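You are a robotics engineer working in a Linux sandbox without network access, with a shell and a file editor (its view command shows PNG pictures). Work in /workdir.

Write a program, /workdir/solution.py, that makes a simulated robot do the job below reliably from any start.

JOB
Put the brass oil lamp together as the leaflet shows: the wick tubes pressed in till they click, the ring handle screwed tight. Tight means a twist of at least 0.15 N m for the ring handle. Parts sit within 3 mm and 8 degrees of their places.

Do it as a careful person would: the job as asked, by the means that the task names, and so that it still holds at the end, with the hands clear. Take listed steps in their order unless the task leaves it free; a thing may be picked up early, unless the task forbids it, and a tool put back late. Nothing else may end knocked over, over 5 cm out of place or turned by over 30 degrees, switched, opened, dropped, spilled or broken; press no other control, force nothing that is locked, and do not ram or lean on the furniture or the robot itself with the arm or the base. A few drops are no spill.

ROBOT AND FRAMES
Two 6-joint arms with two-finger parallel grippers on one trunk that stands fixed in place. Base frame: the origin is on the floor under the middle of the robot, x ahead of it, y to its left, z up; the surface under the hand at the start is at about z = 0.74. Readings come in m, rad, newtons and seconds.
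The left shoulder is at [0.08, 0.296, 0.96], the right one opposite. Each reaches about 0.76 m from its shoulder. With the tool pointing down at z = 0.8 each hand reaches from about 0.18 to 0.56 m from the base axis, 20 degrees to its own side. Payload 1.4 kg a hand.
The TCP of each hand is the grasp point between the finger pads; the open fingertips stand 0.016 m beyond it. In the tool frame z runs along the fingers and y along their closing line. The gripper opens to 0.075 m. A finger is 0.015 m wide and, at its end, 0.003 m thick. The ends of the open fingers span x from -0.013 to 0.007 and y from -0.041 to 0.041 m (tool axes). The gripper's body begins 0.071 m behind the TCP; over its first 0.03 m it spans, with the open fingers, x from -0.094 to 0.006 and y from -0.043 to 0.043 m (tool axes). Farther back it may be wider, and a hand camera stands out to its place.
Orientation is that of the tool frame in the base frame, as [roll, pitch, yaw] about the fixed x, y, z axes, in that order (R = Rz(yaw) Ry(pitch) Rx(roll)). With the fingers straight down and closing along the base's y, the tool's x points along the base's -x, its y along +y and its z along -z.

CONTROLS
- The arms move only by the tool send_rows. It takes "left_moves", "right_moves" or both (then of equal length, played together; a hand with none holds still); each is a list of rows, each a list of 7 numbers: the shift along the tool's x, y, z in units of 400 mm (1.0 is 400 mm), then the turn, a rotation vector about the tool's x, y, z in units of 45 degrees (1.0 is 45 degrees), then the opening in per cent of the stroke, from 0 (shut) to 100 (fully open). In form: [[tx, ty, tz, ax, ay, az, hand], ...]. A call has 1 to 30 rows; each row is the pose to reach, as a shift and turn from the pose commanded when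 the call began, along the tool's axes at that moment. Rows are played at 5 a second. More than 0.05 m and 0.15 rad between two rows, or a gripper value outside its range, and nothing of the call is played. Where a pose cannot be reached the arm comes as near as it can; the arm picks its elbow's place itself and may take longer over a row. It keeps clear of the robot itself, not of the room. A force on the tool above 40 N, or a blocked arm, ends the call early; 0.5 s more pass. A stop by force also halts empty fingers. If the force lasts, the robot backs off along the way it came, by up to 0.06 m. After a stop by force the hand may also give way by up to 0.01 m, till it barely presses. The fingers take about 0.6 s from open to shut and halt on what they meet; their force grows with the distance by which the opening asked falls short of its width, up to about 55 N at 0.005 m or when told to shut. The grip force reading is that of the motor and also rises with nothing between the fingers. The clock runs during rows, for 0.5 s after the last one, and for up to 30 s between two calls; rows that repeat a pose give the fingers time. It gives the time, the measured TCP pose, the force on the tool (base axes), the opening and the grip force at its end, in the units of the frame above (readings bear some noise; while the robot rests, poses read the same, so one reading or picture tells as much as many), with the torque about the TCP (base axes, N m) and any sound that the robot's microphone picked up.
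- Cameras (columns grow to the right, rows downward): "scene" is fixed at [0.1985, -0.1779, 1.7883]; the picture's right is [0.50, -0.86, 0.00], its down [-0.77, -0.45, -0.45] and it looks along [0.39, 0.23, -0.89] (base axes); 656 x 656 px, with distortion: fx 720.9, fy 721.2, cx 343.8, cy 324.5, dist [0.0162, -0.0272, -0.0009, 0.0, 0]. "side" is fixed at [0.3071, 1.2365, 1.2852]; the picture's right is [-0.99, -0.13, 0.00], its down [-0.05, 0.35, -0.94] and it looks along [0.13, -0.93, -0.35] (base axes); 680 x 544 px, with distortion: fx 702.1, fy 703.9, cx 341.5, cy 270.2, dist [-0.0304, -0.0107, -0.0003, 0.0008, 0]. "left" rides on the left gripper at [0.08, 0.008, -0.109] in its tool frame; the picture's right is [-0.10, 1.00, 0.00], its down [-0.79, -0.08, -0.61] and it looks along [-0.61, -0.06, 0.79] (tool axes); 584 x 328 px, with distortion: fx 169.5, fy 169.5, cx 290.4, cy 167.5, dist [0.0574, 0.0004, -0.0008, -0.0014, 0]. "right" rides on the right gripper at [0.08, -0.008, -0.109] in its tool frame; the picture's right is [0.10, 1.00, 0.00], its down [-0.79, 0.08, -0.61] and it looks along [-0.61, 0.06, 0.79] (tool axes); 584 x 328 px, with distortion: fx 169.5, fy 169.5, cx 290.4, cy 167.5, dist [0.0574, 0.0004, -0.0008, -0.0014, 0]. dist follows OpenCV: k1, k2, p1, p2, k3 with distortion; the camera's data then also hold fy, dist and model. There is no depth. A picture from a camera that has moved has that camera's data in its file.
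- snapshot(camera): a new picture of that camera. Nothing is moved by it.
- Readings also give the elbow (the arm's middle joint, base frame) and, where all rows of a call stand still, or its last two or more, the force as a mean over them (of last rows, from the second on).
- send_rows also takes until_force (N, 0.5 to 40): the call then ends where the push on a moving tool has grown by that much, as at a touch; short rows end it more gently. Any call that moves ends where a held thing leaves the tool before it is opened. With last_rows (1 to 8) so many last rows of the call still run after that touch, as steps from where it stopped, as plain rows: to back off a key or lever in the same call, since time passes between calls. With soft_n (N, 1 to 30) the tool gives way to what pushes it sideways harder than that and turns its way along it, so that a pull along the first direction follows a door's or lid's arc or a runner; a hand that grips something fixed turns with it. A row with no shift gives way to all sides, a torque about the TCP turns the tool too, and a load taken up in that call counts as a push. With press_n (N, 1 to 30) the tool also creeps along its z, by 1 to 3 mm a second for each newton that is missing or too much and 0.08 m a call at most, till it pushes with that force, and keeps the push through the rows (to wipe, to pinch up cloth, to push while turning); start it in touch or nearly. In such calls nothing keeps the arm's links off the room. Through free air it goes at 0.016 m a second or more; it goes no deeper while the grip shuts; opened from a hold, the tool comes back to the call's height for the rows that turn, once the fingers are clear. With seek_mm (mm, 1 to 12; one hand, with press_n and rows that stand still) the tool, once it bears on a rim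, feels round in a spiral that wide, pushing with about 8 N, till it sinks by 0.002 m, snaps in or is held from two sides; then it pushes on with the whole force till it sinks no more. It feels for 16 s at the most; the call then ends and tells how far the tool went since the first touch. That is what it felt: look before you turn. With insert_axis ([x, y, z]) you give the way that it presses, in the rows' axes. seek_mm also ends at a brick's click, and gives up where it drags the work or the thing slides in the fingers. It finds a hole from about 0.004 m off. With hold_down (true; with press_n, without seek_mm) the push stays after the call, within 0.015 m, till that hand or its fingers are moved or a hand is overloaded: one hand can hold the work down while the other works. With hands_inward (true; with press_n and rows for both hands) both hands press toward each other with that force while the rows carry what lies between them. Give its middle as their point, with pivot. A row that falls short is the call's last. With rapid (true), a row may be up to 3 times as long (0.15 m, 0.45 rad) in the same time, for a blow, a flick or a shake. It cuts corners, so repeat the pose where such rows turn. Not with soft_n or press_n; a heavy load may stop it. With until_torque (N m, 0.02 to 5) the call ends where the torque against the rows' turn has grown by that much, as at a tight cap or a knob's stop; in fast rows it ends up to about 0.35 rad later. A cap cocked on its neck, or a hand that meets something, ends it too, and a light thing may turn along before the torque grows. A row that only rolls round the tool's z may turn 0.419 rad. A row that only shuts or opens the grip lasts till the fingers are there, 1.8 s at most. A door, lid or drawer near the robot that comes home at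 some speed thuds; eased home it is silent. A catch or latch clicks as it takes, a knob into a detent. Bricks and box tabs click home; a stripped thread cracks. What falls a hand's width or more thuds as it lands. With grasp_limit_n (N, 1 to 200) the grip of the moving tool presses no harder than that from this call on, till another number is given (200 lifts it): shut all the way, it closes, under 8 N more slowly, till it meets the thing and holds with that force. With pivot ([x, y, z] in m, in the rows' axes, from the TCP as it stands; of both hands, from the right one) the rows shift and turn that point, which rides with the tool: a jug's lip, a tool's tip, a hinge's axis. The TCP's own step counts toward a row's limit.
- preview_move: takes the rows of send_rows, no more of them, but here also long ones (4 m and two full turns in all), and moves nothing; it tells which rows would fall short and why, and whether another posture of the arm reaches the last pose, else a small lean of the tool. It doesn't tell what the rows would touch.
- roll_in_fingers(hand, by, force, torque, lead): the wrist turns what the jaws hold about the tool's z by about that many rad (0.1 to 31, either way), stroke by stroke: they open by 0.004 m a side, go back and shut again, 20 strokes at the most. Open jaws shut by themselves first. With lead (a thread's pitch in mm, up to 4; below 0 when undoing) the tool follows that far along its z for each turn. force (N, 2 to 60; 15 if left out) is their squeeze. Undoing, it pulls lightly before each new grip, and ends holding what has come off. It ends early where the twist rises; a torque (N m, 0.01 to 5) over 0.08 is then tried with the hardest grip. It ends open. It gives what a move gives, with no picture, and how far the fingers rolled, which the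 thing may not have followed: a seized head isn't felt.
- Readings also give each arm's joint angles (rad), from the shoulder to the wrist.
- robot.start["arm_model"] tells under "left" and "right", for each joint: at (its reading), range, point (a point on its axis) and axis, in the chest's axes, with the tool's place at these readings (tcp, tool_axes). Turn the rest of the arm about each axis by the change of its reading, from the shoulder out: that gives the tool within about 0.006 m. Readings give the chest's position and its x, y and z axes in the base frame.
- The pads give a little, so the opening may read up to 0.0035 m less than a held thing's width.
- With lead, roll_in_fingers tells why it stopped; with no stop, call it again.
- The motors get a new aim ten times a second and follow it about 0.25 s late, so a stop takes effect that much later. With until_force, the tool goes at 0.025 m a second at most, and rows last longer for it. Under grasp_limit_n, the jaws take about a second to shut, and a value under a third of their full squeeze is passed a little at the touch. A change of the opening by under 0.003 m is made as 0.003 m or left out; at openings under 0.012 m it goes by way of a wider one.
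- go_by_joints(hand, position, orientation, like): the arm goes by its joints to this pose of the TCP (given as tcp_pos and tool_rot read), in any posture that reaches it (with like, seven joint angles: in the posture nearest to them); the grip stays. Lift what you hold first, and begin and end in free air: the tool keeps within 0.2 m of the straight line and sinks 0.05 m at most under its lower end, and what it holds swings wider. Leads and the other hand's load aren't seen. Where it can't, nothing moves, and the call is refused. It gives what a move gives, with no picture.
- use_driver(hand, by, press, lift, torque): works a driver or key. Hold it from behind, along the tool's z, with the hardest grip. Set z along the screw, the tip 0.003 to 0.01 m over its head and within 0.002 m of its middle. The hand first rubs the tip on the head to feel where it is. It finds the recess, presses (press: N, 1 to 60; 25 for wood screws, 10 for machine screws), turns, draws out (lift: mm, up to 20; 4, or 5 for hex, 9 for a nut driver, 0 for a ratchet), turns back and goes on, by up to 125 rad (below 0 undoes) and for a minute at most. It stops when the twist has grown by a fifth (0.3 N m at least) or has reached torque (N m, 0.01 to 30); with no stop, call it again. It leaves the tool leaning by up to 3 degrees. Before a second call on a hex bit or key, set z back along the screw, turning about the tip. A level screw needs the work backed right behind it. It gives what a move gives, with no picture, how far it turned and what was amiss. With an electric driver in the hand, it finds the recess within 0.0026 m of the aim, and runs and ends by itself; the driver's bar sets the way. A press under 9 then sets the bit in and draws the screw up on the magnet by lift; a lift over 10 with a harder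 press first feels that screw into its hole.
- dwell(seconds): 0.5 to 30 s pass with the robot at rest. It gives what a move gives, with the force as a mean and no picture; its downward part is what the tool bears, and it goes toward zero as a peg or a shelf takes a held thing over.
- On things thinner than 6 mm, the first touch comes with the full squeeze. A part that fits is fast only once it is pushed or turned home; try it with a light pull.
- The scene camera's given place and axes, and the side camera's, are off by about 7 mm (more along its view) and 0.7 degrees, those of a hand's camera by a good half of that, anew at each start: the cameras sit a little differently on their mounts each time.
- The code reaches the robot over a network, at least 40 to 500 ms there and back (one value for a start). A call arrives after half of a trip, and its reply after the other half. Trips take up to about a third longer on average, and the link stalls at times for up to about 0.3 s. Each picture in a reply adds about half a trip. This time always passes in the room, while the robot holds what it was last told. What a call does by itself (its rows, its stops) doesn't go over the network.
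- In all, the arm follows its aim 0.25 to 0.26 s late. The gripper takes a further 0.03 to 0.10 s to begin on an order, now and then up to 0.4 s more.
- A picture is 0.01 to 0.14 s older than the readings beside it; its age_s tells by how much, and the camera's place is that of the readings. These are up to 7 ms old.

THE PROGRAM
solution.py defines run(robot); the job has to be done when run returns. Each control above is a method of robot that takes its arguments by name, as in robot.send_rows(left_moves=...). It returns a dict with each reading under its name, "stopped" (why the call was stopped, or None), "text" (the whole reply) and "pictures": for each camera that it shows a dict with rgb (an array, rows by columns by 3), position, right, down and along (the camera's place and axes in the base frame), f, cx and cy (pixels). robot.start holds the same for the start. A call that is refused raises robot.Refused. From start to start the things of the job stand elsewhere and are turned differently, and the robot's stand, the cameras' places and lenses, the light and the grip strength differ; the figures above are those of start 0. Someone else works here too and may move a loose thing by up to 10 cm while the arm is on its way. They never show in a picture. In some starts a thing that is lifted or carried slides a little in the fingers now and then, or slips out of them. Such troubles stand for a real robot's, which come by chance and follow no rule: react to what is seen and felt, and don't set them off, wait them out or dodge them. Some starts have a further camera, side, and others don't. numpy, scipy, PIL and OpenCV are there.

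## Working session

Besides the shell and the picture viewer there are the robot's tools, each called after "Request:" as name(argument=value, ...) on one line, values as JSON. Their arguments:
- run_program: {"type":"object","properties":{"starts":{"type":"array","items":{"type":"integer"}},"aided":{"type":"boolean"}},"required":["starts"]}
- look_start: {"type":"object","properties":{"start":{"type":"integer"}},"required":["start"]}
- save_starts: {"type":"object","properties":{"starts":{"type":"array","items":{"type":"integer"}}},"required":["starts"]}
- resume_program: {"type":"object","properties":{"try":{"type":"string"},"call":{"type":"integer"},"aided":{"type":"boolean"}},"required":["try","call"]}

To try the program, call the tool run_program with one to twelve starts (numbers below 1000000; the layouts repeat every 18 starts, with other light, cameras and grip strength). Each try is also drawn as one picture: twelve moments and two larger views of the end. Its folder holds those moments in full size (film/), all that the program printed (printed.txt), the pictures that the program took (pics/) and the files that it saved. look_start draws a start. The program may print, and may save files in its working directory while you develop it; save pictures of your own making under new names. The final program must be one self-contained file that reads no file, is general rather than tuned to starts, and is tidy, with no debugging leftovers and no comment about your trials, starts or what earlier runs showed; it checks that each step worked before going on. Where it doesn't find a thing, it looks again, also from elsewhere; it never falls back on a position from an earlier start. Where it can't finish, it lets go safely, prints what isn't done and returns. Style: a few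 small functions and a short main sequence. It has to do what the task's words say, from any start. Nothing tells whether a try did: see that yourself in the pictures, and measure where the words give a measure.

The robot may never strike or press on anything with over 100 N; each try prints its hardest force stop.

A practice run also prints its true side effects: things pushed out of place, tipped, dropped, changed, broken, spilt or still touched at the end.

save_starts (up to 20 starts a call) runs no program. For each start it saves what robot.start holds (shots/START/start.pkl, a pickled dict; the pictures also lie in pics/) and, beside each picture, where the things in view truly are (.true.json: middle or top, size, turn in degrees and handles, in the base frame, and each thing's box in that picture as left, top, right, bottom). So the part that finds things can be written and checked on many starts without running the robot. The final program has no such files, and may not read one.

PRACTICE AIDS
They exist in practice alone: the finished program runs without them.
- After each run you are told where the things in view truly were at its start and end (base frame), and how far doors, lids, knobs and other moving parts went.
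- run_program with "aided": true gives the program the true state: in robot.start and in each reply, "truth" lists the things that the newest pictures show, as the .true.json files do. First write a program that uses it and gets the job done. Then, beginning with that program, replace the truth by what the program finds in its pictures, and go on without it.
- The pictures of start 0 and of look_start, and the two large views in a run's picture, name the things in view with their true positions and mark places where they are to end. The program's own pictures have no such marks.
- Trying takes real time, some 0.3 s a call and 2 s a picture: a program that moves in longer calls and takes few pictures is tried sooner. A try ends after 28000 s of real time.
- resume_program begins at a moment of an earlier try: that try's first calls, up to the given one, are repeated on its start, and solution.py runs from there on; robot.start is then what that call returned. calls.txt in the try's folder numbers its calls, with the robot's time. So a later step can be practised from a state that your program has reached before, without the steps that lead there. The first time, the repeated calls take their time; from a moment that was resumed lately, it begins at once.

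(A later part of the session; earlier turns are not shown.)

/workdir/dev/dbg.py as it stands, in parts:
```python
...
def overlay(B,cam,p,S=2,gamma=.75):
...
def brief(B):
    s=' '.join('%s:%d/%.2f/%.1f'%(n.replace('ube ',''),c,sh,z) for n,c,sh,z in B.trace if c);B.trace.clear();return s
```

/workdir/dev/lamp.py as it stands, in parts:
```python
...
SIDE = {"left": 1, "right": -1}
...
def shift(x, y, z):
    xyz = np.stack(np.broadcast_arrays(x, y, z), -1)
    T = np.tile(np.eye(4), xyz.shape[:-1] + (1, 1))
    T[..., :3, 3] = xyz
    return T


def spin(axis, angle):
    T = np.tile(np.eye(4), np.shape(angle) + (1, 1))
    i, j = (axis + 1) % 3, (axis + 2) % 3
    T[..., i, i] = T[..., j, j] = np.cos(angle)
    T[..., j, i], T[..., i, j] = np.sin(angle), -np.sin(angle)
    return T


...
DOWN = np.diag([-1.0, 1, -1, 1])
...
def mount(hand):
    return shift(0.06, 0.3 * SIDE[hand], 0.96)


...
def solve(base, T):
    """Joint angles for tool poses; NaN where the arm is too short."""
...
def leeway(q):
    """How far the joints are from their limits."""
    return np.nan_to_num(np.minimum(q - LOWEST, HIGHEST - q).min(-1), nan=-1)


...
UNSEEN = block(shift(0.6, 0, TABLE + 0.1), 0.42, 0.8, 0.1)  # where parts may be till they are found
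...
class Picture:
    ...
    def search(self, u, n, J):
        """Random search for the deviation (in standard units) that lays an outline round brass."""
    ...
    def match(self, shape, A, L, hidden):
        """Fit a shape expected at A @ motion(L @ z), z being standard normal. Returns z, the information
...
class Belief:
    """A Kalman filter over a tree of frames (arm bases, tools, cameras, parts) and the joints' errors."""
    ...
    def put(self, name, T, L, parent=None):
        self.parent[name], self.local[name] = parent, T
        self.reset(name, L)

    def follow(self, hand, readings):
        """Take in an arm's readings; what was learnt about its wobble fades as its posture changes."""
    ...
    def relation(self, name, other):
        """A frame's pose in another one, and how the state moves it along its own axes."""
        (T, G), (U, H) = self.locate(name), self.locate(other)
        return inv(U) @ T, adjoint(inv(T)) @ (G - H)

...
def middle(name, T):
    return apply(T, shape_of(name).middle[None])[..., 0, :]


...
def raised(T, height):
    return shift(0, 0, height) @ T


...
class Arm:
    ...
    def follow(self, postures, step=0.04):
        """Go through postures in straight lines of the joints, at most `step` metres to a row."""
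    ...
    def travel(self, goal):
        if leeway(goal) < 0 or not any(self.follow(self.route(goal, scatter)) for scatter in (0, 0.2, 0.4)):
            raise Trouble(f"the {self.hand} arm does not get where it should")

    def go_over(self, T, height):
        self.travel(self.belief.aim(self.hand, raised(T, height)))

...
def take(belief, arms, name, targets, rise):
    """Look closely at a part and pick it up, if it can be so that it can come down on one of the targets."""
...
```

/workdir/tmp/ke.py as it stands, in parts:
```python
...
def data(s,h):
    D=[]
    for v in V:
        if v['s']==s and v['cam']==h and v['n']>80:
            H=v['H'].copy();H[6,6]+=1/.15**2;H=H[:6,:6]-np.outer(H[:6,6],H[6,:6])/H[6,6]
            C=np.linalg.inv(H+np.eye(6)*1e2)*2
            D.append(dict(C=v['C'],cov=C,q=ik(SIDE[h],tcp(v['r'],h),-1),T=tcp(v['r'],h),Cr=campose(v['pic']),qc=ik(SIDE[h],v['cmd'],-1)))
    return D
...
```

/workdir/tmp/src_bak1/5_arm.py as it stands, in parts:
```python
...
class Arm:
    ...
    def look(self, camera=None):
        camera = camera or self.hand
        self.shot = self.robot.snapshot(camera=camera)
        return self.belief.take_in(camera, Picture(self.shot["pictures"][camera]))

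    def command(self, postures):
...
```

```bash
cd /workdir && cat src/5_arm.py src/6_plan.py
```

```text
# ---------------------------------------------------------------- moving and looking

def raised(T, height):
    return shift(0, 0, height) @ T


def between(q0, q1, step):
    return np.linspace(q0, q1, int(abs(q1 - q0).max() / step) + 2)[1:]


class Arm:
    STIFFNESS = np.array([80, 80, 80, 10, 10, 10])  # N m for each radian that a joint trails its command
    SLACK = np.array([5, 13, 7, 7, 7, 7]) / 1000  # how far friction lets each joint trail its command

    def __init__(self, robot, belief, hand):
        self.robot, self.belief, self.hand, self.reply = robot, belief, hand, robot.start
        self.sent, self.opening, self.trim = belief.read[hand], 0.075, np.zeros(6)
        self.held_width, self.taken_from = 0.0, None

    @property
    def joints(self):
        return solve(mount(self.hand), self.belief.read[self.hand])

    @property
    def pose(self):
        return self.belief[self.hand]

    def call(self, control, **arguments):
        self.reply = getattr(self.robot, control)(**arguments)
        for hand in SIDE:
            self.belief.follow(hand, self.reply)
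        name = self.belief.held(self.hand)
        if name and self.belief.width[self.hand] < 0.6 * self.held_width:
            self.belief.parts.remove(name)
            self.belief.load[self.hand] = 0.0, np.zeros(3)
            self.relax()
            raise Trouble(f"the {name} slipped out of the hand")
        return self.reply

    def look(self, camera=None):
        """Take a picture in. Returns for each thing whether it is where it was thought to be."""
        self.picture = Picture(self.call("snapshot", camera=camera or self.hand)["pictures"][camera or self.hand])
        return self.belief.take_in(camera or self.hand, self.picture)

    def command(self, postures):
        """The joint commands that hold these postures under the present load."""
        postures = np.array(postures)
        return postures - weight_torques(postures, self.belief.load[self.hand])[1] / self.STIFFNESS

    def goto(self, q):
        """Set the command outright."""
        T = chain(mount(self.hand), q)[6]
        try:
            done = not self.call("go_by_joints", hand=self.hand, position=T[:3, 3].tolist(),
                                 orientation=Rotation.from_matrix(T[:3, :3]).as_euler("xyz").tolist())["stopped"]
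        except self.robot.Refused:
            done = False
        self.sent = T if done else self.belief.read[self.hand]
        return done

    def relax(self):
        """Command the posture that the arm has, so that it pushes on nothing."""
        self.goto(self.command(self.joints))

    def play(self, poses, **options):
        """Send the tool through poses as the motors count them. Returns False if it was stopped."""
        for first in range(0, len(poses), 30):
            rows = [[*(gap(self.sent, T) / np.repeat([0.4, np.pi / 4], 3)).tolist(), self.opening / 0.075 * 100]
                    for T in poses[first:first + 30]]
            reply = self.call("send_rows", **{self.hand + "_moves": rows}, **options)
            if reply["stopped"] or "out of reach" in reply["text"]:
                self.relax()
                return False
            self.sent = poses[first:first + 30][-1]
        return True

    def follow(self, postures, step=0.04):
        """Go through postures in straight lines of the joints, at most `step` metres to a row."""
        way, heavy = [solve(mount(self.hand), self.sent)], self.belief.load[self.hand][0] > 0.7
        for q in self.command(postures):
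            fine = chain(mount(self.hand), np.linspace(way[-1], q, 9))[6]
            moves = norm([gap(A, B).reshape(2, 3) for A, B in zip(fine, fine[1:])], axis=2) * [1, 1 / 3]
            way += list(np.linspace(way[-1], q, int(8 * moves.max() / (0.06 if heavy else step)) + 2)[1:])
        if heavy:  # rows count the sag under a heavy load as a blocked arm
            return all(self.goto(q) for q in way[1:])
        return self.play(chain(mount(self.hand), np.array(way[1:]))[6])

    def grip(self, opening):
        self.opening = opening
        self.play([self.sent] * 3)
        return self.belief.width[self.hand]

    def route(self, goal, least_scatter):
        """Postures on a way to the goal that is clear of everything."""
        belief, start = self.belief, self.joints
        solids, width = belief.solids(), max(belief.width[self.hand], self.opening)
        ends = belief.clearance(self.hand, np.array([start, goal]), width, solids, True)
        for scatter in np.r_[least_scatter, np.repeat([0.25, 0.5, 0.8], 100)] if ends[1] > -0.004 else []:
            stops = np.linspace(start, goal, 4)
            stops[1:3] += scatter * (RNG.normal(size=6) + 0.6 * RNG.normal(size=(2, 6))) * [0.6, 0.7, 0.7, 1, 0.7, 0.6]
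            stops[1:3] = np.clip(stops[1:3], LOWEST + 0.02, HIGHEST - 0.02)
            way = np.vstack([between(a, b, 0.03) for a, b in zip(stops, stops[1:])])
            need = np.minimum(0.025, np.minimum(ends[0] - 0.002 + 0.04 * norm(way - start, axis=1),
                                                ends[1] - 0.002 + 0.04 * norm(way - goal, axis=1)))
            if all((belief.clearance(self.hand, way[k::3], width, solids, True) > need[k::3]).all() for k in range(3)):
                return stops[1:]
        raise Trouble(f"no clear way for the {self.hand} arm")

    def travel(self, goal):
        if leeway(goal) < 0 or not any(self.follow(self.route(goal, scatter)) for scatter in (0, 0.2, 0.4)):
            raise Trouble(f"the {self.hand} arm does not get where it should")

    def go_over(self, T, height):
        self.travel(self.belief.aim(self.hand, raised(T, height)))

    def park(self):
        side = SIDE[self.hand]
        goal = solve(mount(self.hand), shift(0.24, 0.44 * side, 1) @ spin(2, 0.5 * side) @ DOWN)
        if abs(goal - self.joints).max() > 0.1:
            self.travel(goal)

    def column(self, T, top, bottom=0.0):
        """Postures for an upright line over a pose."""
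        q = self.belief.aim(self.hand, raised(T, np.linspace(top, bottom, int(abs(top - bottom) / 0.012) + 2)))
        if leeway(q).min() < 0:
            raise Trouble(f"the {self.hand} arm does not reach")
        return q

    def approach(self, T, height, tolerance, point=np.zeros(3)):
        """Come down on a pose from that height, again and again till `point` of the tool is near enough.
        Each joint starts from beyond its slack, so that it ends the same way each time."""
        for attempt in range(4):
            way = self.column(T, height)
            heading = np.where(way[-1] > way[0], 1, -1)
            lead = heading * np.clip(3 * self.SLACK - abs(way[-1] - way[0]), 0, 1)
            back = list(way[::-3] + self.trim) if self.pose[2, 3] < T[2, 3] + height / 2 else []
            way = way + self.trim + heading * self.SLACK
            if not self.follow(back + [way[0] - lead - heading * self.SLACK] * 2 + list(way)):
                raise Trouble("the hand met something")
            self.trim += 0.85 * (self.belief.aim(self.hand, T) - self.joints)
            miss = (apply(self.pose, point[None]) - apply(T, point[None]))[0]
            print("   miss", (miss * 1000).round(1), (self.trim * 1000).round(0), file=open("pics.txt", "a"))#DEV
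            if miss[2] > 0.015:
                self.trim *= 0
                raise Trouble("the hand came down on something")
            if norm(miss[:2]) < tolerance * (1 + attempt / 4) and abs(miss[2]) < max(tolerance, 0.002):
                break

    def slide(self, T, step=0.01):
        """Move the tool along an upright line to T."""
        way = self.column(T, self.pose[2, 3] - T[2, 3])
        return self.follow(way[1:] + self.trim + np.clip(way[-1] - way[0], -self.SLACK, self.SLACK), step)

    def rise(self, height):
        """Go straight up by that much, or as far as the arm reaches."""
        heights = np.arange(0, height + 0.001, 0.005)
        within = np.cumprod(leeway(self.belief.aim(self.hand, raised(self.pose, heights))) > 0.01).sum()
        if within > 1:
            self.slide(raised(self.pose, heights[within - 1]), 0.02)

    def roll(self, angle, step, **options):
        """Turn the last joint alone."""
        q = solve(mount(self.hand), self.sent)
        return self.play(chain(mount(self.hand), between(q, q + angle * np.eye(6)[5], step))[6], **options)
# ---------------------------------------------------------------- choosing holds, places and views

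# Where on its axis a part is held and how thick it is there, the openings for taking and for letting go, the depths
# in the pads (all mm); the leans of the tool from the axis, the best lean, how far the fingers turn it (degrees).
Hold = namedtuple("Hold", "height width opening release depths leans liked skew", defaults=[0])
Grasp = namedtuple("Grasp", "hand hold take put")
ASLANT = [sign * (90 + tilt) for sign in (1, -1) for tilt in (-45, *range(-40, 41, 10), 45)]
HOLDS = {  # the later ones serve where the earlier ones don't
    "foot": [Hold(178, 7.5, 45, 45, [0], range(-80, 81, 10), 0)],
    "stem": [Hold(65, 28.5, 52, 52, [5], range(-70, 51, 5), 25)],
    "font": [Hold(51, 45.5, 68, 68, [9], range(-65, 41, 5), 0)],
    "cover": [Hold(8, 48.5, 72, 72, [10, 12], range(-60, 41, 5), 0)],
    "tube": [Hold(20, 16.5, opening, 34, [9, 11], ASLANT, 50, skew)
             for opening, skew in ((34, 0), (27, 0), (42, 20), (50, 40))],
    "ring": [Hold(10, 21.3, 38, 75, [7, 10], ASLANT, 60), Hold(12, 21.3, 31, 75, [7, 10], ASLANT, 60),
             Hold(10, 21.3, 44, 75, [7, 10], ASLANT, 60, 20), Hold(40.5, 49, 68, 75, [10, 12], ASLANT, 60)],
}
WEIGHTS = {"foot": (1.2, 20), "stem": (0.25, 35), "font": (0.4, 28), "cover": (0.15, 10), "tube": (0.02, 16),
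           "ring": (0.1, 25)}  # kg, and mm up the axis
TURNS = spin(2, rad(np.arange(0, 360, 10)))
HOVER = 0.05


def ease(belief, hand, poses, rise, width, solids):
    """How good each pose is to come down on from `rise` above; minus infinity where it can't be done."""
    q = belief.aim(hand, raised(poses[:, None], np.array([0, rise / 3, rise])))
    room, score = leeway(q).min(1), np.full(len(poses), -np.inf)
    fit = room > 0.05
    if fit.any():
        free = belief.clearance(hand, q[fit], width, solids, partner=[]).min(1)
        score[fit] = np.where(free > 0, -0.05 / room[fit] - 0.002 / np.clip(free + 0.002, 0.002, 0.02), -np.inf)
    return score - 0.02 * np.nan_to_num(norm(q[:, 2] - belief.joints[hand], axis=1))


def best_turn(belief, hand, frames, hold, rise, width, solids):
    """The score and pose of the best tool pose that has this hold on any of the frames, turned about its axis."""
    poses = (frames.reshape(-1, 1, 4, 4) @ TURNS @ hold).reshape(-1, 4, 4)
    score = ease(belief, hand, poses, rise, width, solids)
    return score.max(), poses[score.argmax()]


def plan(belief, name, targets, rise, hands=SIDE):
    """The hand and tool pose to take a part with, and the tool pose that then has it at one of the targets;
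    the last is None if no hold serves for both."""
    part, solids, others, options = belief[name], belief.solids(), belief.solids([name]), []
    for rank, hold in enumerate(HOLDS[kind(name)]):
        spot = shift(0, 0, hold.height / 1000)
        centre = shift(*(part @ spot)[:3, 3])
        sources = centre @ spin(2, rad([*{hold.skew, -hold.skew}])) @ inv(centre) @ part
        for hand, lean, depth in product(hands, hold.leans, hold.depths):
            tool = spot @ spin(1, rad(lean)) @ DOWN @ shift(0.002, 0, -depth / 1000)
            take, T = best_turn(belief, hand, sources, tool, HOVER, hold.opening / 1000, solids)
            if take > -np.inf:
                put, U = best_turn(belief, hand, targets, tool, rise, hold.release / 1000, others)
                score = take - 0.15 * rank + max(put - abs(lean - hold.liked) / 150, -2)
                options.append((score, take, Grasp(hand, hold, T, U if put > -np.inf else None)))
        if any(take > -0.8 for _, take, _ in options):
            break
    if not options:
        raise Trouble(f"no hand can take the {name}")
    return max(options, key=lambda option: option[0])[2]


def free_places(belief, radius, but):
    """Places on the table with that much room round them."""
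    places, room = belief.table
    for T, size in belief.solids(but):
        room = np.minimum(room, distance(places, T, size * [1, 1, 3, 1]))
    return places[(room > radius) & (places[:, 0] > 0.265)]


def screwing_pose(place, turn):
    """The tool over a lamp that stands there: the last joint's axis is the lamp's, the fingers flank the loop."""
    return shift(place[..., 0], place[..., 1], TABLE + 0.215) @ spin(2, turn) @ DOWN @ shift(-FLANGE[0, 3], 0, 0)


def screwing_leeway(belief, hand, places):
    x, y = (places[..., k] - mount(hand)[k, 3] for k in (0, 1))
    return leeway(belief.aim(hand, raised(screwing_pose(places, np.arctan2(y, x)), 0.015)))


def elbow_room(belief, name, places):
    """How much farther a part lies from each place than the hands need with the lamp standing there."""
    return norm((places - middle(name, belief[name]))[..., :2], axis=-1) - (0.145 if name == "font" else 0.115)


def choose_spot(belief):
    """Where to build the lamp: between the arms, near enough to screw from above, with few parts in the way."""
    places = free_places(belief, 0.08, PARTS)
    room = np.maximum(*(screwing_leeway(belief, hand, places) for hand in SIDE))
    if not (room > 0.08).any():
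        raise Trouble("no room for the lamp")
    cost = np.interp(room, [0.07, 0.08, 0.17], [99, 0.5, 0]) + 40 * places[:, 1] ** 2 + 3 * abs(places[:, 0] - 0.33)
    for name in {*PARTS[1:]} & {*belief.parts}:
        cost += np.interp(elbow_room(belief, name, places), [-0.001, 0, 0.03], [0.9, 0.3, 0])
    return places[cost.argmin()]


def choose_aside(belief, hand, name, before, opening):
    """A tool pose that lays the held part down as it lay before, but in easy reach and out of the lamp's way."""
    places = free_places(belief, 0.035 + {"foot": 0.057, "font": 0.07}.get(name, 0.03), [name])
    places = np.r_[[middle(name, before)], RNG.choice(places, 3000)]
    lowest = apply(before, shape_of(name).points)[:, 2].min()
    rest = shift(*-middle(name, before)[:2], TABLE - lowest) @ before @ inv(belief.local[name])
    poses = shift(*places[:, :2].T, 0) @ spin(2, np.r_[0, RNG.uniform(0, 2 * np.pi, 3000)]) @ rest
    poses[0] = before @ inv(belief.local[name])
    reach = np.min([norm(places[:, :2] - mount(other)[:2, 3], axis=1) for other in SIDE], 0)
    score = (ease(belief, hand, raised(poses, 0.004), HOVER, opening, belief.solids()) - 3 * abs(reach - 0.36)
             - np.interp(norm((places - belief.spot)[:, :2], axis=1), [0.15, 0.18, 0.5], [2, 0, 0.3]))
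    return poses[score.argmax()]


def viewpoint(belief, hand, point, across, partner):
    """A posture from which this hand's camera sees a point closely and at right angles to `across`,
    clear of the other arm in each of the postures `partner`."""
    count, other = 6000, PARTNER[hand]
    bearing, height, roll, sideways, upward, far = RNG.uniform(
        [0, 0, -np.pi, -0.75, -0.3, 0.12], [2 * np.pi, 0.8, np.pi, 0.75, 0.55, 0.3], (count, 6)).T
    eye = shift(*point) @ spin(2, bearing) @ spin(1, np.pi / 2 + height) @ shift(0, 0, -far)
    q = belief.aim(hand, eye @ spin(2, roll) @ spin(0, -upward) @ spin(1, sideways) @ inv(belief.local[hand + " camera"]))
    score = (1 - (eye[:, :3, 2] @ across) ** 2) * np.cos(height) / (far + 0.1) - 0.15 * norm(q - belief.joints[hand], axis=1)
    usable = np.flatnonzero((leeway(q) > 0.1) & ((upward > 0.3) | (abs(sideways) > 0.55)))
    centres, radii = arm_balls(belief.frames(other, partner[0]), hand_balls(belief.width[other])[72:])
    for k in usable[np.argsort(-score[usable])]:
        sight = np.linspace(point, eye[k, :3, 3], 20)[2:]
        if ((norm(sight[:, None] - centres, axis=-1) - radii).min() > 0.008 and
                belief.clearance(hand, q[k], belief.width[hand], belief.solids(), partner=partner) > 0.025):
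            return q[k]
    return None
```

```bash
cd /workdir && cat src/7_job.py; cat dev/harness.py; cat dev/dbg.py; cat dev/mk.py
```

```text
# ---------------------------------------------------------------- the steps of the job

ROD = 0.194
SEATS = {"stem": 0.035, "font": 0.105, "cover": 0.161, "ring": 0.191}  # heights on the foot; the ring's before screwing


def overview(belief, arms):
    """Find all things: with the scene camera, and what that does not show with the hands' cameras."""
    for arm in arms.values():
        arm.park()
    loose = [name for name in PARTS if name in belief.parts and belief.parent[name] is None]
    for name in loose:
        belief.loosen(name, doubt(belief, name, belief[name], 3, 3))
    verdicts = arm.look("scene")
    for name in loose:
        if verdicts.get(name) is False:
            belief.parts.remove(name)
    survey(belief, "scene", arm.picture, THINGS)
    belief.table = belief.table or table_room(belief, arm.picture)
    for arm in arms.values():
        arm.look()
    for bearing, hand in product((-0.7, 0, -0.35, 0.4), SIDE):
        if not {*PARTS} <= {*belief.parts}:
            arms[hand].travel(np.array([bearing * SIDE[hand], 0.35, 1.15, 1.2, 0, 0]))
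            arms[hand].look()
            survey(belief, hand, arms[hand].picture, THINGS)
            arms[hand].park()
    belief.unknown = []


def hover(arms, grasp):
    arms[PARTNER[grasp.hand]].park()
    arm = arms[grasp.hand]
    arm.opening = grasp.hold.opening / 1000
    arm.go_over(grasp.take, HOVER)
    return arm


def take(belief, arms, name, targets, rise):
    """Look closely at a part and pick it up, if it can be so that it can come down on one of the targets."""
    if name not in belief.parts:
        raise Trouble(f"the {name} is not found")
    arm, last = hover(arms, plan(belief, name, targets, rise)), belief[name]
    belief.parts.remove(name)
    arm.look()
    survey(belief, arm.hand, arm.picture, [name], last)
    if name not in belief.parts:
        raise Trouble(f"the {name} is not where it was seen")
    grasp = plan(belief, name, targets, rise)
    arm, tool = hover(arms, grasp), inv(belief[name]) @ grasp.take
    for attempt in range(3):
        if arm.look().get(name) is False:
            raise Trouble(f"the {name} has moved")
        if attempt == 2 or norm(gap(arm.pose, belief[name] @ tool)[:3]) < 0.003:
            break
        arm.approach(belief[name] @ tool, 0.04, 0.002)
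    width = arm.grip(0)
    if abs(width - grasp.hold.width / 1000) > 0.004:
        arm.grip(grasp.hold.opening / 1000)
        raise Trouble(f"the fingers did not get the {name}")
    lift(belief, arm, name, grasp.hold)
    return arm, grasp


def lift(belief, arm, name, hold):
    """Take in that the fingers have turned a part flat between them and bear it, and lift it."""
    belief.attach(name, arm.hand)
    axis = belief.local[name][:3, 2]
    belief.local[name] = motion(np.r_[0, 0, 0, np.cross([0, 1, 0], axis) * axis[1]]) @ belief.local[name]
    belief.loosen(name, adjoint(inv(belief.local[name])) @ spread(0.7, 3, 0.7, 3, 3, 3) * (1 + hold.skew / 10))
    for z in (-20, 20):
        belief.constrain(name, arm.hand, np.array([0, 0, hold.height + z]) / 1000, np.array([0, 1, 0]), 0, 0.0004)
    mass, centre = WEIGHTS[kind(name)]
    arm.held_width, arm.taken_from, T = belief.width[arm.hand], belief[name], arm.pose
    belief.load[arm.hand] = mass, apply(belief.local[name], np.array([[0, 0, centre / 1000]]))[0]
    arm.slide(raised(T, HOVER))
    arm.look()


def let_go(belief, arm, name, parent, opening, rise):
    """Hand the weight over, open the fingers and lift them away."""
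    q, (mass, centre) = arm.joints, belief.load[arm.hand]
    for share in (0.5, 0):
        belief.load[arm.hand] = share * mass, centre
        arm.goto(arm.command(q))
    arm.trim *= 0
    arm.relax()
    belief.attach(name, parent)
    arm.grip(opening)
    arm.rise(rise)


def set_down(belief, arm, name, T, opening):
    """Bring the tool to a pose at which the held part rests on the table, and leave it there."""
    arm.go_over(T, HOVER)
    belief.loosen(name, sliding(belief, name))
    arm.look()
    part = T @ belief.local[name]
    T = raised(T, TABLE - apply(part, shape_of(name).points)[:, 2].min())
    arm.approach(raised(T, 0.015), 0.03, 0.008)
    arm.slide(raised(T, -0.003))
    let_go(belief, arm, name, None, opening, HOVER)
    T = settled(name, belief[name])
    belief.put(name, T, doubt(belief, name, T, 8, 8))
    if arm.look().get(name) is False:
        raise Trouble(f"the {name} did not stay where it was put")


def set_aside(belief, arm, name):
    opening = min(arm.held_width + 0.02, 0.075)
    set_down(belief, arm, name, choose_aside(belief, arm.hand, name, arm.taken_from, opening), opening)


def bring(belief, arms, name, targets, rise):
    """Pick a part up so that it can come down on one of the targets, by way of a nearer place if need be."""
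    for _ in range(3):
        arm, grasp = take(belief, arms, name, targets, rise)
        if grasp.put is not None:
            return arm, grasp
        set_aside(belief, arm, name)
    raise Trouble(f"no hold brings the {name} to its place")


def tool_for(belief, name, part, like):
    """The tool's pose that has the held part at `part`, turned about its axis so as to be nearest to `like`."""
    poses = part @ spin(2, rad(np.arange(360))) @ inv(belief.local[name])
    return poses[(poses[:, :3, :3] * like[:3, :3]).sum((1, 2)).argmax()]


def stand_foot(belief, arms):
    """Clear a spot that both hands reach, and stand the foot there."""
    belief.spot = choose_spot(belief)
    for name in PARTS[1:]:
        if name in belief.parts and elbow_room(belief, name, belief.spot) < 0:
            set_aside(belief, take(belief, arms, name, belief[name], HOVER)[0], name)
    if "foot" not in belief.parts or norm(belief["foot"][:3, 3] - belief.spot) > 0.02:
        arm, grasp = bring(belief, arms, "foot", shift(*belief.spot), HOVER)
        set_down(belief, arm, "foot", tool_for(belief, "foot", shift(*belief.spot), grasp.put), grasp.hold.release / 1000)
    belief.spot = belief["foot"][:3, 3]
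    if max(screwing_leeway(belief, hand, belief.spot) for hand in SIDE) < 0.04:
        raise Trouble("the foot stands out of reach")


def sliding(belief, name):
    """How a part may have moved: a held one in the pads, another one round its axis and a little aside."""
    if belief.parent[name] in SIDE:
        return adjoint(inv(belief.local[name])) @ spread(1, 0.2, 1, 0.3, 2, 0.3) + spread(0, 0, 0, 0, 0, 2)
    return spread(1, 1, 0.1, 0.1, 0.1, 0.1) if name == "foot" else spread(0.2, 0.2, 0.2, 0.2, 0.2, 2)


def confirm(belief, watchers, names):
    """Look till these parts are seen, each time allowing that they have moved more. Returns those that aren't."""
    for allowance in (0.5, 3, 8):
        for name in names:
            belief.loosen(name, allowance * sliding(belief, name))
        verdicts = [arm.look() for arm in watchers]
        names = [name for name in names if False in (seen := [verdict.get(name) for verdict in verdicts])
                 and True not in seen]
        if not names:
            break
    return names


def seats(belief, name):
    """What a part goes onto, its free poses there, and how far it slides down to them."""
    if name not in TUBES:
        return "foot", shift(0, 0, [SEATS[name]]), ROD - SEATS[name]
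    taken = [belief.local[tube][:3, 3] for tube in TUBES if mounted(belief, tube)]
    free = [socket for socket in SOCKETS if all(norm(socket[:3, 3] - place) > 0.03 for place in taken)]
    return "font", free @ shift(0, 0, -0.01), 0.01


def mounted(belief, name):
    return name in belief.parts and belief.parent[name] in PARTS


def watch(belief, arms, arm, point, T, rise):
    """Bring the free hand's camera to where it sees what the working hand's camera can't judge."""
    helper, across = arms[PARTNER[arm.hand]], np.cross(T[:3, 1], [0, 0, 1])
    helper.opening = 0
    posture = viewpoint(belief, helper.hand, point, across / norm(across), arm.column(T, rise)[::3])
    if posture is not None:
        helper.travel(posture)
    return [arm, helper]


def fit(belief, arms, name):
    """Take a part, lead it onto the rod or into a socket, slide it down and leave it there."""
    if mounted(belief, name):
        return
    parent, poses, depth = seats(belief, name)
    arm, grasp = bring(belief, arms, name, belief[parent] @ poses, depth + 0.03)
    seat = min(poses, key=lambda seat: norm((belief[parent] @ seat - grasp.put)[:3, 3]))

    def goal(height):
        return raised(tool_for(belief, name, belief[parent] @ seat, grasp.put), height)

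    def offset():
        return (inv(seat) @ belief.relation(name, parent)[0])[:3, 3]

    arm.go_over(goal(depth), 0.03)
    watchers = watch(belief, arms, arm, (belief[parent] @ seat @ shift(0, 0, depth))[:3, 3], goal(0), depth + 0.02)
    belief.loosen(name, sliding(belief, name))
    for attempt in range(9):
        if confirm(belief, watchers, [name, parent]):
            raise Trouble(f"the {name} or the {parent} is not where it should be")
        if attempt and (norm(offset()[:2]) < 0.001 or attempt % 3 == 0) and offset()[2] < depth + 0.01:
            arm.slide(goal(max(depth - 0.012, -0.006)), 0.004)
            confirm(belief, watchers[1:], [name])
            print("   entered", offset() * 1000, depth, file=open("pics.txt", "a"))#DEV
            if offset()[2] < max(depth - 0.004, 0.4 * depth) and norm(offset()[:2]) < 0.003:
                break
            arm.slide(goal(depth + 0.02))
        else:
            arm.approach(goal(depth + 0.005), 0.025, 0.0008, belief.local[name][:3, 3])
    else:
        arm.rise(0.03)
        raise Trouble(f"the {name} does not go on")
    for height in np.arange(-0.006, offset()[2] - 0.007, 0.03)[::-1]:
        arm.slide(goal(height), 0.008)
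        if offset()[2] > height + 0.015:
            arm.slide(goal(depth + 0.02))
            raise Trouble(f"the {name} sticks")
    let_go(belief, arm, name, parent, grasp.hold.release / 1000, depth + 0.03)
    turn = gap(seat, belief.local[name])[5]
    belief.put(name, seat @ spin(2, turn), spread(0.4, 0.4, 3, 0.7, 0.7, 6), parent)
    if confirm(belief, watchers, [name]) or offset()[2] > 0.004:
        belief.parts.remove(name)
        raise Trouble(f"the {name} does not sit in its place")
    print("   seated", offset() * 1000, file=open("pics.txt", "a"))#DEV
    belief.constrain(name, parent, np.zeros(3), np.array([0, 0, 1]), seat[2, 3], 0.0004)


def press(belief, arms, name):
    """Push on a tube's wick with the shut fingers, harder and harder. Returns whether it clicked."""
    tools = [shift(0, 0, 0.038) @ spin(1, rad(lean)) @ DOWN @ shift(0, 0, -0.016) for lean in (-10, -25)]
    options = [(*best_turn(belief, hand, belief[name], tool, 0.03, 0, belief.solids([name])), hand, k)
               for hand in SIDE for k, tool in enumerate(tools)]
    score, T, hand, _ = max(options, key=lambda option: option[0] - 0.3 * option[3])
    if score == -np.inf:
        raise Trouble(f"no hand can press the {name}")
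    arm, tool, tip = arms[hand], inv(belief[name]) @ T, np.array([0, 0, 0.016])
    arms[PARTNER[hand]].park()
    arm.opening = 0
    arm.go_over(T, 0.03)
    for _ in range(2):
        if confirm(belief, [arm], ["font"]):
            raise Trouble("the font is not where it should be")
        arm.approach(raised(belief[name] @ tool, 0.005), 0.025, 0.001, tip)
    arm.slide(raised(belief[name] @ tool, -0.002), 0.004)
    touch, posture, clicked = solve(mount(hand), arm.sent), arm.joints, False
    for force in range(4, 23, 3):
        push = weight_torques(posture, (force / 9.81, tip))[1] / arm.STIFFNESS
        arm.play([chain(mount(hand), touch + push)[6]] * 3)
        if clicked or arm.pose[2, 3] < T[2, 3] - 0.012:
            break
        clicked = "snap" in arm.reply["text"] or "click" in arm.reply["text"]
    arm.follow([touch], 0.01)
    arm.rise(0.03)
    return clicked


def plug(belief, arms, name):
    fit(belief, arms, name)
    if not press(belief, arms, name):
        raise Trouble(f"the {name} did not click")


def tighten(arm):
    """Turn on in small steps. Returns whether the twist has become far more than the 0.15 N m asked for."""
    for _ in range(12):
        arm.roll(-0.02, 0.05)
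        if (twist := arm.reply[arm.hand + "_moment"][2]) > 0.38:
            break
    print("   twist", twist, file=open("pics.txt", "a"))#DEV
    return twist > 0.27


def screw(belief, arms, name):
    """Stand the ring on the rod and turn it home by half turns, its loop flat between the fingers."""
    fit(belief, arms, name)
    arm = arms[max(SIDE, key=lambda hand: screwing_leeway(belief, hand, belief["foot"][:3, 3]))]
    arms[PARTNER[arm.hand]].park()
    turn = np.arctan2(*belief[name][1::-1, 0])
    rolls = belief.aim(arm.hand, screwing_pose(belief["foot"][:3, 3], turn + np.array([0, np.pi])))[:, 5]
    turn += np.pi * np.argmin(abs(rolls - 0.35))
    arm.opening = 0.075
    arm.go_over(screwing_pose(belief["foot"][:3, 3], turn), 0.015)
    for _ in range(2):
        if confirm(belief, [arm], ["foot"]):
            raise Trouble("the foot is not where it should be")
        arm.approach(screwing_pose(belief["foot"][:3, 3], turn), 0.015, 0.001, FLANGE[:3, 3] * [1, 0, 0])
    for stroke in range(14):
        if not 0.003 < arm.grip(0) < 0.011:
            arm.grip(0.075)
            raise Trouble("the fingers did not get the ring's loop")
        tight = not arm.roll(min(-1.45 - arm.joints[5], 0), 0.07, until_torque=0.12) and tighten(arm)
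        turn = np.arctan2(*(inv(belief["foot"]) @ arm.pose)[1::-1, 0])
        belief.put(name, shift(0, 0, 0.186) @ spin(2, turn), spread(0.4, 0.4, 3, 0.7, 0.7, 4), "foot")
        if tight:
            break
        arm.grip(0.075)
        arm.roll(np.pi * (arm.joints[5] < -1.2), 0.14)
    arm.relax()
    arm.grip(0.075)
    arm.rise(0.04)
    confirm(belief, [arm], [name])
    print("   strokes", stroke, belief.local[name][:3, 3], file=open("pics.txt", "a"))#DEV
    if not tight:
        raise Trouble("the ring does not get tight")


def clear_hands(belief, arms):
    """Lay down what a hand holds, and take both hands out of the way."""
    for arm in arms.values():
        if name := belief.held(arm.hand):
            set_aside(belief, arm, name)
        elif arm.pose[2, 3] < TABLE + 0.1:
            arm.rise(HOVER)
    for arm in arms.values():
        arm.park()


def persist(belief, arms, step, *names):
    """Do a step; after a mishap, look at everything again and start it anew. Returns whether it is done."""
    for attempt in range(5):
        try:
            if attempt or belief.table is None:
                clear_hands(belief, arms)
                overview(belief, arms)
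            step(belief, arms, *names)
            return True
        except Trouble as trouble:
            print(trouble)
    return False


def run(robot):
    belief = Belief(robot.start)
    arms = {hand: Arm(robot, belief, hand) for hand in SIDE}
    steps = [(stand_foot,), (fit, "stem"), (fit, "font"), *((plug, tube) for tube in TUBES), (fit, "cover"),
             (screw, "ring")]
    while steps and persist(belief, arms, *steps[0]):
        steps.pop(0)
    persist(belief, arms, clear_hands)
    print("Not done:", ", ".join(step[1] if step[1:] else "foot" for step in steps)) if steps else print("Done.")
import os,re,time,sys
from dbg import *
import lamp
S=int(re.search(r'start(\d+)',os.getcwd()).group(1)) if 'start' in os.getcwd() else 0
N=[0];LOG=[]
_look=lamp.Belief.take_in
def take_in(B,cam,p):
    v=_look(B,cam,p);N[0]+=1;print(' pic',N[0],cam,brief(B),file=open('pics.txt','a'))
    cv2.imwrite('o%03d_%s.jpg'%(N[0],cam),overlay(B,cam,p,2))
    LOG.append(dict(n=N[0],cam=cam,data=p.data,rel={n:B.relation(n,cam+' camera')[0] for n in B.parts+list(SIDE)},width=dict(B.width),parent=dict(B.parent)))
    return v
lamp.Belief.take_in=take_in
def tell(r,*names):
    print('  pic',N[0])
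    for t in r.get('truth') or []:
        if NAME.get(t['name']) in names:print('   TRUE',t['name'],t['centre'],'yaw',t['yaw'],'tilt',t['tilt'],t['foot_top_z'],{k:v for k,v in t.items() if k not in('name','centre','yaw','tilt','foot_top_z','size','box')} or '')
def said(arm):
    r=arm.reply;h=arm.hand;t=[l for l in r['text'].split('\n') if not re.match(r'(left|right)(_| joints)|time|chest|stop',l)]
    print('   >',r['stopped'],t,'w',r[h+'_grip_width'],'g',r[h+'_grasp_force'],'F',r[h+'_wrist_force'],'M',r[h+'_moment'])
def setup(robot):
    B=Belief(robot.start)
    for k,T in true_parts(S).items():B.put(k,T,prior(k,2));B.parts.append(k)
    for t in all_truth(S):
        if t['name']=='parts board':B.fixtures.append(block(shift(*t['centre'])@spin(2,rad(t['yaw'])),.075,.05,.013))
    return B,{h:Arm(robot,B,h) for h in SIDE}
def rest(h):return shift(.24,.44*SIDE[h],1.0)@spin(2,.5*SIDE[h])@DOWN
def park(a):a.travel(a.belief.aim(a.hand,rest(a.hand)))
CALLS=[]
_play=lamp.Arm.play
def play(a,poses,**k):
    ok=_play(a,poses,**k);CALLS.append(dict(hand=a.hand,sent=a.sent,load=a.belief.load[a.hand],opt=k,ok=ok,r={k:v for k,v in a.reply.items() if k not in('pictures','truth')}));return ok
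lamp.Arm.play=play
_goto=lamp.Arm.goto
def goto(a,q):
    ok=_goto(a,q);CALLS.append(dict(hand=a.hand,sent=a.sent,load=a.belief.load[a.hand],opt='goto',ok=ok,r={k:v for k,v in a.reply.items() if k not in('pictures','truth')}));return ok
lamp.Arm.goto=goto
def save():pickle.dump(LOG,open('log.pkl','wb'));pickle.dump(CALLS,open('calls.pkl','wb'))
import lamp,pickle,json,glob,cv2,numpy as np
from lamp import *
np.set_printoptions(precision=4,suppress=True,linewidth=170)
NAME={'lamp foot':'foot','lamp stem':'stem','oil font':'font','font cover':'cover','wick tube':'tube','ring handle':'ring'}
def all_truth(s):
    T={}
    for f in glob.glob(f'/workdir/shots/{s%18}/pics/*.true.json'):
        for t in json.load(open(f))['things']:T[(t['name'],tuple(t['centre']))]=t
    return [T[k] for k in sorted(T)]
def truepose(t):
    k=NAME[t['name']];R=shift(*t['centre'])@spin(2,rad(t['yaw']))
    if k=='tube':return R@spin(1,np.pi/2)@shift(0,0,-.019)
    if k=='ring':return R@spin(0,rad(t['tilt']))@shift(0,0,-.033)
    if k=='font':R=R@spin(2,-np.pi/2)@shift(-.015,0,0)
    R[2,3]=.74;return R
def true_parts(s):
    out={};i=0
    for t in all_truth(s):
        if t['name'] in NAME:
            k=NAME[t['name']]
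            if k=='tube':i+=1;k=f'tube {i}'
            out[k]=truepose(t)
    return out
def prior(k,s=4):
    k=k.split()[0]
    return {'tube':spread(.2,s,s,6,.5,.1),'ring':spread(s,2,s,5,5,5),'font':spread(s,s,.1,.1,.1,3)}.get(k,spread(s,s,.1,.1,.1,.1))
def overlay(B,cam,p,S=2,gamma=.75):
    im=cv2.resize((255*(p.data['rgb'][:,:,::-1]/255.)**gamma).astype(np.uint8),None,fx=S,fy=S,interpolation=cv2.INTER_CUBIC)
    shapes={n:shape_of(n) for n in B.parts}|{h:finger_shape(B.width[h]) for h in SIDE}
    for n in list(B.parts)+([cam] if cam in SIDE else []):
        X,u,nn,k=p.outline(shapes[n],B.relation(n,cam+' camera')[0],B.cover(cam,p,n))
        if not len(u):continue
        d,ok=p.edges(u,nn,k,1.5)
        for a,o in zip(u,ok&(abs(d)<.8)):cv2.circle(im,tuple(np.round(((a+.5)*S-.5)*8).astype(int)),7 if S>1 else 4,(0,255,0) if o else (0,0,255),-1,16,3)
    return im
def brief(B):
    s=' '.join('%s:%d/%.2f/%.1f'%(n.replace('ube ',''),c,sh,z) for n,c,sh,z in B.trace if c);B.trace.clear();return s
import glob
open('/workdir/dev/lamp.py','w').write(''.join(open(f).read() for f in sorted(glob.glob('/workdir/src/*.py'))).rstrip()+'\n')
```

```bash
cd /workdir && python - <<'E'
import re
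p='src/7_job.py';s=open(p).read()
s=s.replace("""            arms[hand].travel(np.array([bearing * SIDE[hand], 0.35, 1.15, 1.2, 0, 0]))
""","""            belief.unknown = [UNSEEN]
            arms[hand].go_over(mount(hand) @ spin(2, bearing * SIDE[hand]) @ shift(0.27, 0, 0) @ DOWN, 0.04)
""")
open(p,'w').write(s)
E
cat > dev/wrap.py <<'E'
"""dev wrapper: logs, overlays, state pickles"""
import os,re,time,sys,traceback,copy
from dbg import *
import lamp
N=[0];LOG=[];CALLS=[];NC=[0];T=[0.0];TRUTH={};DEPTH=[0];ARMS={}
def log(*a):print(*a,file=open('pics.txt','a'))
_look=lamp.Belief.take_in
def take_in(B,cam,p):
    v=_look(B,cam,p);N[0]+=1;log(' '*DEPTH[0]+' pic',N[0],cam,brief(B))
    if OVER[0]:cv2.imwrite('o%03d_%s.jpg'%(N[0],cam),overlay(B,cam,p,2 if cam!='scene' else 1))
    LOG.append(dict(n=N[0],cam=cam,call=NC[0],rel={n:B.relation(n,cam+' camera')[0] for n in B.parts+list(SIDE)},world={n:B[n] for n in B.parts+list(SIDE)},width=dict(B.width),parent=dict(B.parent),data={k:v for k,v in p.data.items() if k!='rgb'},png=cv2.imencode('.png',p.data['rgb'])[1]))
    return v
OVER=[True]
lamp.Belief.take_in=take_in
_call=lamp.Arm.call
def call(a,control,**k):
    NC[0]+=1
    try:r=_call(a,control,**k)
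    except a.robot.Refused as e:
        log(' '*DEPTH[0]+' REFUSED',NC[0],control,a.hand,str(e)[:200]);raise
    T[0]=r['time']
    for t in r.get('truth') or []:TRUTH[t['name'] if t['name']!='wick tube' else 'tube%d'%sum(1 for u in r['truth'][:r['truth'].index(t)] if u['name']=='wick tube')]=t
    extra=[l for l in r['text'].split('\n') if l.strip() and not re.match(r'(left|right)(_| joints)|time|chest|stop',l)]
    if r['stopped'] or (extra and control!='snapshot' and re.search('heard|reach|short|slid|left the',' '.join(extra))):log(' '*DEPTH[0]+' CALL',NC[0],control,a.hand,r['stopped'],' '.join(extra)[:260])
    CALLS.append(dict(n=NC[0],hand=a.hand,control=control,sent=a.sent,load=a.belief.load[a.hand],opt={x:y for x,y in k.items() if 'moves' not in x},r={x:v for x,v in r.items() if x not in('pictures',)}))
    return r
lamp.Arm.call=call
def traced(name,owner=lamp):
    f=getattr(owner,name)
    def g(*a,**k):
        d=[x if isinstance(x,str) else x.hand if isinstance(x,(lamp.Arm,lamp.Grasp)) else None for x in a]
        log(' '*DEPTH[0]+'>',name,*[x for x in d if x],'call',NC[0],'t %.0f'%T[0]);DEPTH[0]+=1;c=time.process_time()
        try:
            r=f(*a,**k)
            if name=='plan':
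                z=r.take[:3,2];log(' '*DEPTH[0]+'=',r.hand,tuple(r.hold[:4]),r.hold.skew,'take',r.take[:3,3].round(3),'z',z.round(2),'put',None if r.put is None else (r.put[:3,3].round(3),r.put[:3,2].round(2)),'cpu %.1f'%(time.process_time()-c))
            if name in('choose_spot','choose_aside'):log(' '*DEPTH[0]+'=',r if r.ndim==1 else r[:3,3])
            if name=='viewpoint':log(' '*DEPTH[0]+'=',r)
            if name=='survey':log(' '*DEPTH[0]+'=',brief(a[0]),'|',' '.join('%s(%.0f,%.0f,%.0f)'%(n,*(middle(n,a[0][n])*1000)) for n in a[3] if n in a[0].parts))
            return r
        except lamp.Trouble as e:
            if not getattr(e,'told',0):log(' '*DEPTH[0]+'TROUBLE',e,'call',NC[0]);e.told=1
            raise
        finally:DEPTH[0]-=1
    g.__name__=name;setattr(owner,name,g)
for n in 'overview take lift let_go set_down set_aside stand_foot watch fit press screw tighten clear_hands plan choose_spot choose_aside viewpoint survey'.split():traced(n)
_persist=lamp.persist
def persist(B,arms,step,*names):
    ARMS.update(arms)
    st={h:{k:v for k,v in vars(a).items() if k not in('robot','belief','reply','picture')} for h,a in arms.items()}
    pickle.dump((B,st,N[0]),open('state_%03d.pkl'%NC[0],'wb'))
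    log('STEP',step.__name__,*names,'call',NC[0],'t %.0f'%T[0],'cpu %.0f'%time.process_time())
    return _persist(B,arms,step,*names)
lamp.persist=persist
def save():pickle.dump(LOG,open('log.pkl','wb'));pickle.dump(CALLS,open('calls.pkl','wb'))
def restore(robot,path):
    B,st,N[0]=pickle.load(open(path,'rb'));NC[0]=int(re.search(r'state_(\d+)',path).group(1))
    arms={h:Arm(robot,B,h) for h in SIDE}
    for h in SIDE:vars(arms[h]).update(st[h]);B.follow(h,robot.start)
    return B,arms
def guarded(f):
    sys.stdout.reconfigure(line_buffering=True)
    try:f()
    except Exception:
        log(traceback.format_exc());print(traceback.format_exc()[-700:])
    finally:save();log('END call',NC[0],'t %.0f'%T[0],'cpu %.0f'%time.process_time())
def run(robot):guarded(lambda:lamp.run(robot))
E
cat > solution.py <<'E'
import sys
sys.path.insert(0,'/workdir/dev')
from wrap import run
E
python dev/mk.py && cd dev && python -c "
from wrap import *
for h in SIDE:
  for b in (-.7,0,.4):
    T=raised(mount(h)@spin(2,b*SIDE[h])@shift(.27,0,0)@DOWN,.04);print(leeway(solve(mount(h),T)))
"
```

```text
0.12700002343000438
0.12700002343000438
0.12700002343000438
0.12700002343000438
0.12700002343000438
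0.12700002343000438
```

Request:
run_program(starts=[2], aided=true)

```text
start 2: the program ran to its end; ended at 8 s after 3 calls; force stops 0; side effects: none; picture: runs/029_start2/film.png
truly, at the start (base frame, m): lamp foot middle [0.493, -0.064, 0.837], turned 8.0 degrees; lamp stem middle [0.447, 0.246, 0.775], turned 118.0 degrees; oil font middle [0.526, 0.102, 0.768], turned 172.0 degrees; font cover middle [0.298, -0.244, 0.753], turned 54.0 degrees; wick tube middle [0.337, -0.097, 0.749], turned 60.0 degrees; wick tube middle [0.573, -0.207, 0.749], turned 137.0 degrees; wick tube middle [0.599, -0.284, 0.749], turned 112.0 degrees; ring handle middle [0.38, -0.394, 0.748], turned 27.0 degrees; parts board middle [0.46, -0.315, 0.753], turned -90.0 degrees
truly, at the end (base frame, m): lamp foot middle [0.493, -0.064, 0.837], turned 8.0 degrees; lamp stem middle [0.447, 0.246, 0.775], turned 118.0 degrees; oil font middle [0.526, 0.102, 0.768], turned 172.0 degrees; font cover middle [0.298, -0.244, 0.753], turned 54.0 degrees; wick tube middle [0.337, -0.097, 0.749], turned 60.0 degrees; wick tube middle [0.573, -0.207, 0.749], turned 137.0 degrees; wick tube middle [0.599, -0.284, 0.749], turned 112.0 degrees; ring handle middle [0.38, -0.394, 0.748], turned 27.0 degrees; parts board middle [0.46, -0.315, 0.753], turned -90.0 degrees
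w
    verdicts = arm.look("scene")
  File "/workdir/dev/lamp.py", line 846, in look
    self.picture = Picture(self.call("snapshot", camera=camera or self.hand)["pictures"][camera or self.hand])
                           ~~~~~~~~~^^^^^^^^^^^^^^^^^^^^^^^^^^^^^^^^^^^^^^^^
  File "/workdir/dev/wrap.py", line 18, in call
    try:r=_call(a,control,**k)
          ~~~~~^^^^^^^^^^^^^^^
  File "/workdir/dev/lamp.py", line 835, in call
    self.belief.follow(hand, self.reply)
    ~~~~~~~~~~~~~~~~~~^^^^^^^^^^^^^^^^^^
  File "/workdir/dev/lamp.py", line 516, in follow
    a, side = readings[hand + "_joint angles"], SIDE[hand]
              ~~~~~~~~^^^^^^^^^^^^^^^^^^^^^^^^
KeyError: 'left_joint angles'
```

```bash
cd /workdir && cat runs/029_start2/calls.txt; cat runs/029_start2/pics.txt | head; python - <<'E'
import pickle
L=pickle.load(open('runs/029_start2/calls.pkl','rb'))
for c in L:print(c['control'],list(c['r'].keys()),c['r']['text'])
E
grep -n "snapshot" -r dev/*.py tmp/src_bak1 | head
```

```text
1 5.0 s send_rows
2 7.7 s send_rows
3 7.9 s snapshot
STEP stand_foot call 0 t 0 cpu 0
> clear_hands call 0 t 0
> overview call 2 t 8
Traceback (most recent call last):
  File "/workdir/dev/wrap.py", line 63, in guarded
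    try:f()
        ~^^
  File "/workdir/dev/wrap.py", line 67, in <lambda>
    def run(robot):guarded(lambda:lamp.run(robot))
                                  ~~~~~~~~^^^^^^^
send_rows ['stopped', 'text', 'time', 'left_tcp_pos', 'left_tool_rot', 'left_wrist_force', 'left_moment', 'left_grip_width', 'left_grasp_force', 'left_joint angles', 'left_elbow', 'right_tcp_pos', 'right_tool_rot', 'right_wrist_force', 'right_moment', 'right_grip_width', 'right_grasp_force', 'right_joint angles', 'right_elbow', "left joints allow a turn about the tool's z of", 'chest position', 'chest axes', 'truth'] time: 5.0
left_tcp_pos: [0.2434, 0.4411, 0.9996]
left_tool_rot: [-3.136, 0.002, -2.641]
left_wrist_force: [1.5, 0.7, 0.8]
left_moment: [-0.01, -0.05, 0.05]
left_grip_width: 0.075
left_grasp_force: 0.1
left_joint angles: [-0.635, 0.012, 0.0, 1.737, 1.393, 1.566, -0.133]
left_elbow: [0.0789, 0.314, 1.2239]
right_tcp_pos: [0.2876, -0.1683, 1.026]
right_tool_rot: [3.136, -0.002, -3.141]
right_wrist_force: [1.1, 0.1, -0.2]
right_moment: [-0.02, -0.02, -0.03]
right_grip_width: 0.075
right_grasp_force: 0.1
right_joint angles: [0.449, 0.127, 0.0, 1.508, 1.508, 1.566, 0.447]
right_elbow: [0.1082, -0.2772, 1.2221]
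left joints allow a turn about the tool's z of: [1.92, -2.269]
chest position: [-0.0002, 0.0, 0.96]
chest axes: [[1.0, 0.0, 0.0], [0.0, 1.0, 0.0], [0.0, 0.0, 1.0]]
send_rows ['stopped', 'text', 'time', 'left_tcp_pos', 'left_tool_rot', 'left_wrist_force', 'left_moment', 'left_grip_width', 'left_grasp_force', 'left_joint angles', 'left_elbow', 'right_tcp_pos', 'right_tool_rot', 'right_wrist_force', 'right_moment', 'right_grip_width', 'right_grasp_force', 'right_joint angles', 'right_elbow', "right joints allow a turn about the tool's z of", 'chest position', 'chest axes', 'truth'] time: 7.7
left_tcp_pos: [0.2434, 0.441, 0.9995]
left_tool_rot: [-3.134, 0.002, -2.641]
left_wrist_force: [2.2, 1.9, 1.1]
left_moment: [-0.02, -0.01, -0.01]
left_grip_width: 0.075
left_grasp_force: 0.0
left_joint angles: [-0.635, 0.01, 0.0, 1.737, 1.393, 1.564, -0.133]
left_elbow: [0.078, 0.314, 1.224]
right_tcp_pos: [0.2399, -0.4419, 0.9999]
right_tool_rot: [-3.14, -0.003, 2.635]
right_wrist_force: [1.0, -0.2, 1.1]
right_moment: [-0.02, 0.02, -0.05]
right_grip_width: 0.075
right_grasp_force: 0.0
right_joint angles: [-0.641, 0.005, 0.0, 1.742, 1.396, 1.573, -0.134]
right_elbow: [0.0771, -0.3128, 1.224]
right joints allow a turn about the tool's z of: [2.269, -1.92]
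chest position: [-0.0002, 0.0, 0.96]
chest axes: [[1.0, 0.0, 0.0], [0.0, 1.0, 0.0], [0.0, 0.0, 1.0]]
dev/kin.py:82:        r=s.robot.snapshot(camera=cam or s.h);p=r['pictures'][cam or s.h]
dev/lamp.py:846:        self.picture = Picture(self.call("snapshot", camera=camera or self.hand)["pictures"][camera or self.hand])
dev/wrap.py:24:    if r['stopped'] or (extra and control!='snapshot' and re.search('heard|reach|short|slid|left the',' '.join(extra))):log(' '*DEPTH[0]+' CALL',NC[0],control,a.hand,r['stopped'],' '.join(extra)[:260])
tmp/src_bak1/5_arm.py:31:        self.shot = self.robot.snapshot(camera=camera)
```

```bash
cd /workdir && python - <<'E'
p='src/5_arm.py';s=open(p).read()
s=s.replace("""        self.picture = Picture(self.call("snapshot", camera=camera or self.hand)["pictures"][camera or self.hand])
        return self.belief.take_in(camera or self.hand, self.picture)
""","""        camera = camera or self.hand
        self.picture = Picture(self.robot.snapshot(camera=camera)["pictures"][camera])
        return self.belief.take_in(camera, self.picture)
""")
open(p,'w').write(s)
p='dev/wrap.py';s=open(p).read()
s=s.replace("""    v=_look(B,cam,p);N[0]+=1;""","""    NC[0]+=1;v=_look(B,cam,p);N[0]+=1;""")
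open(p,'w').write(s)
E
python dev/mk.py
```

```text
(no output)
```

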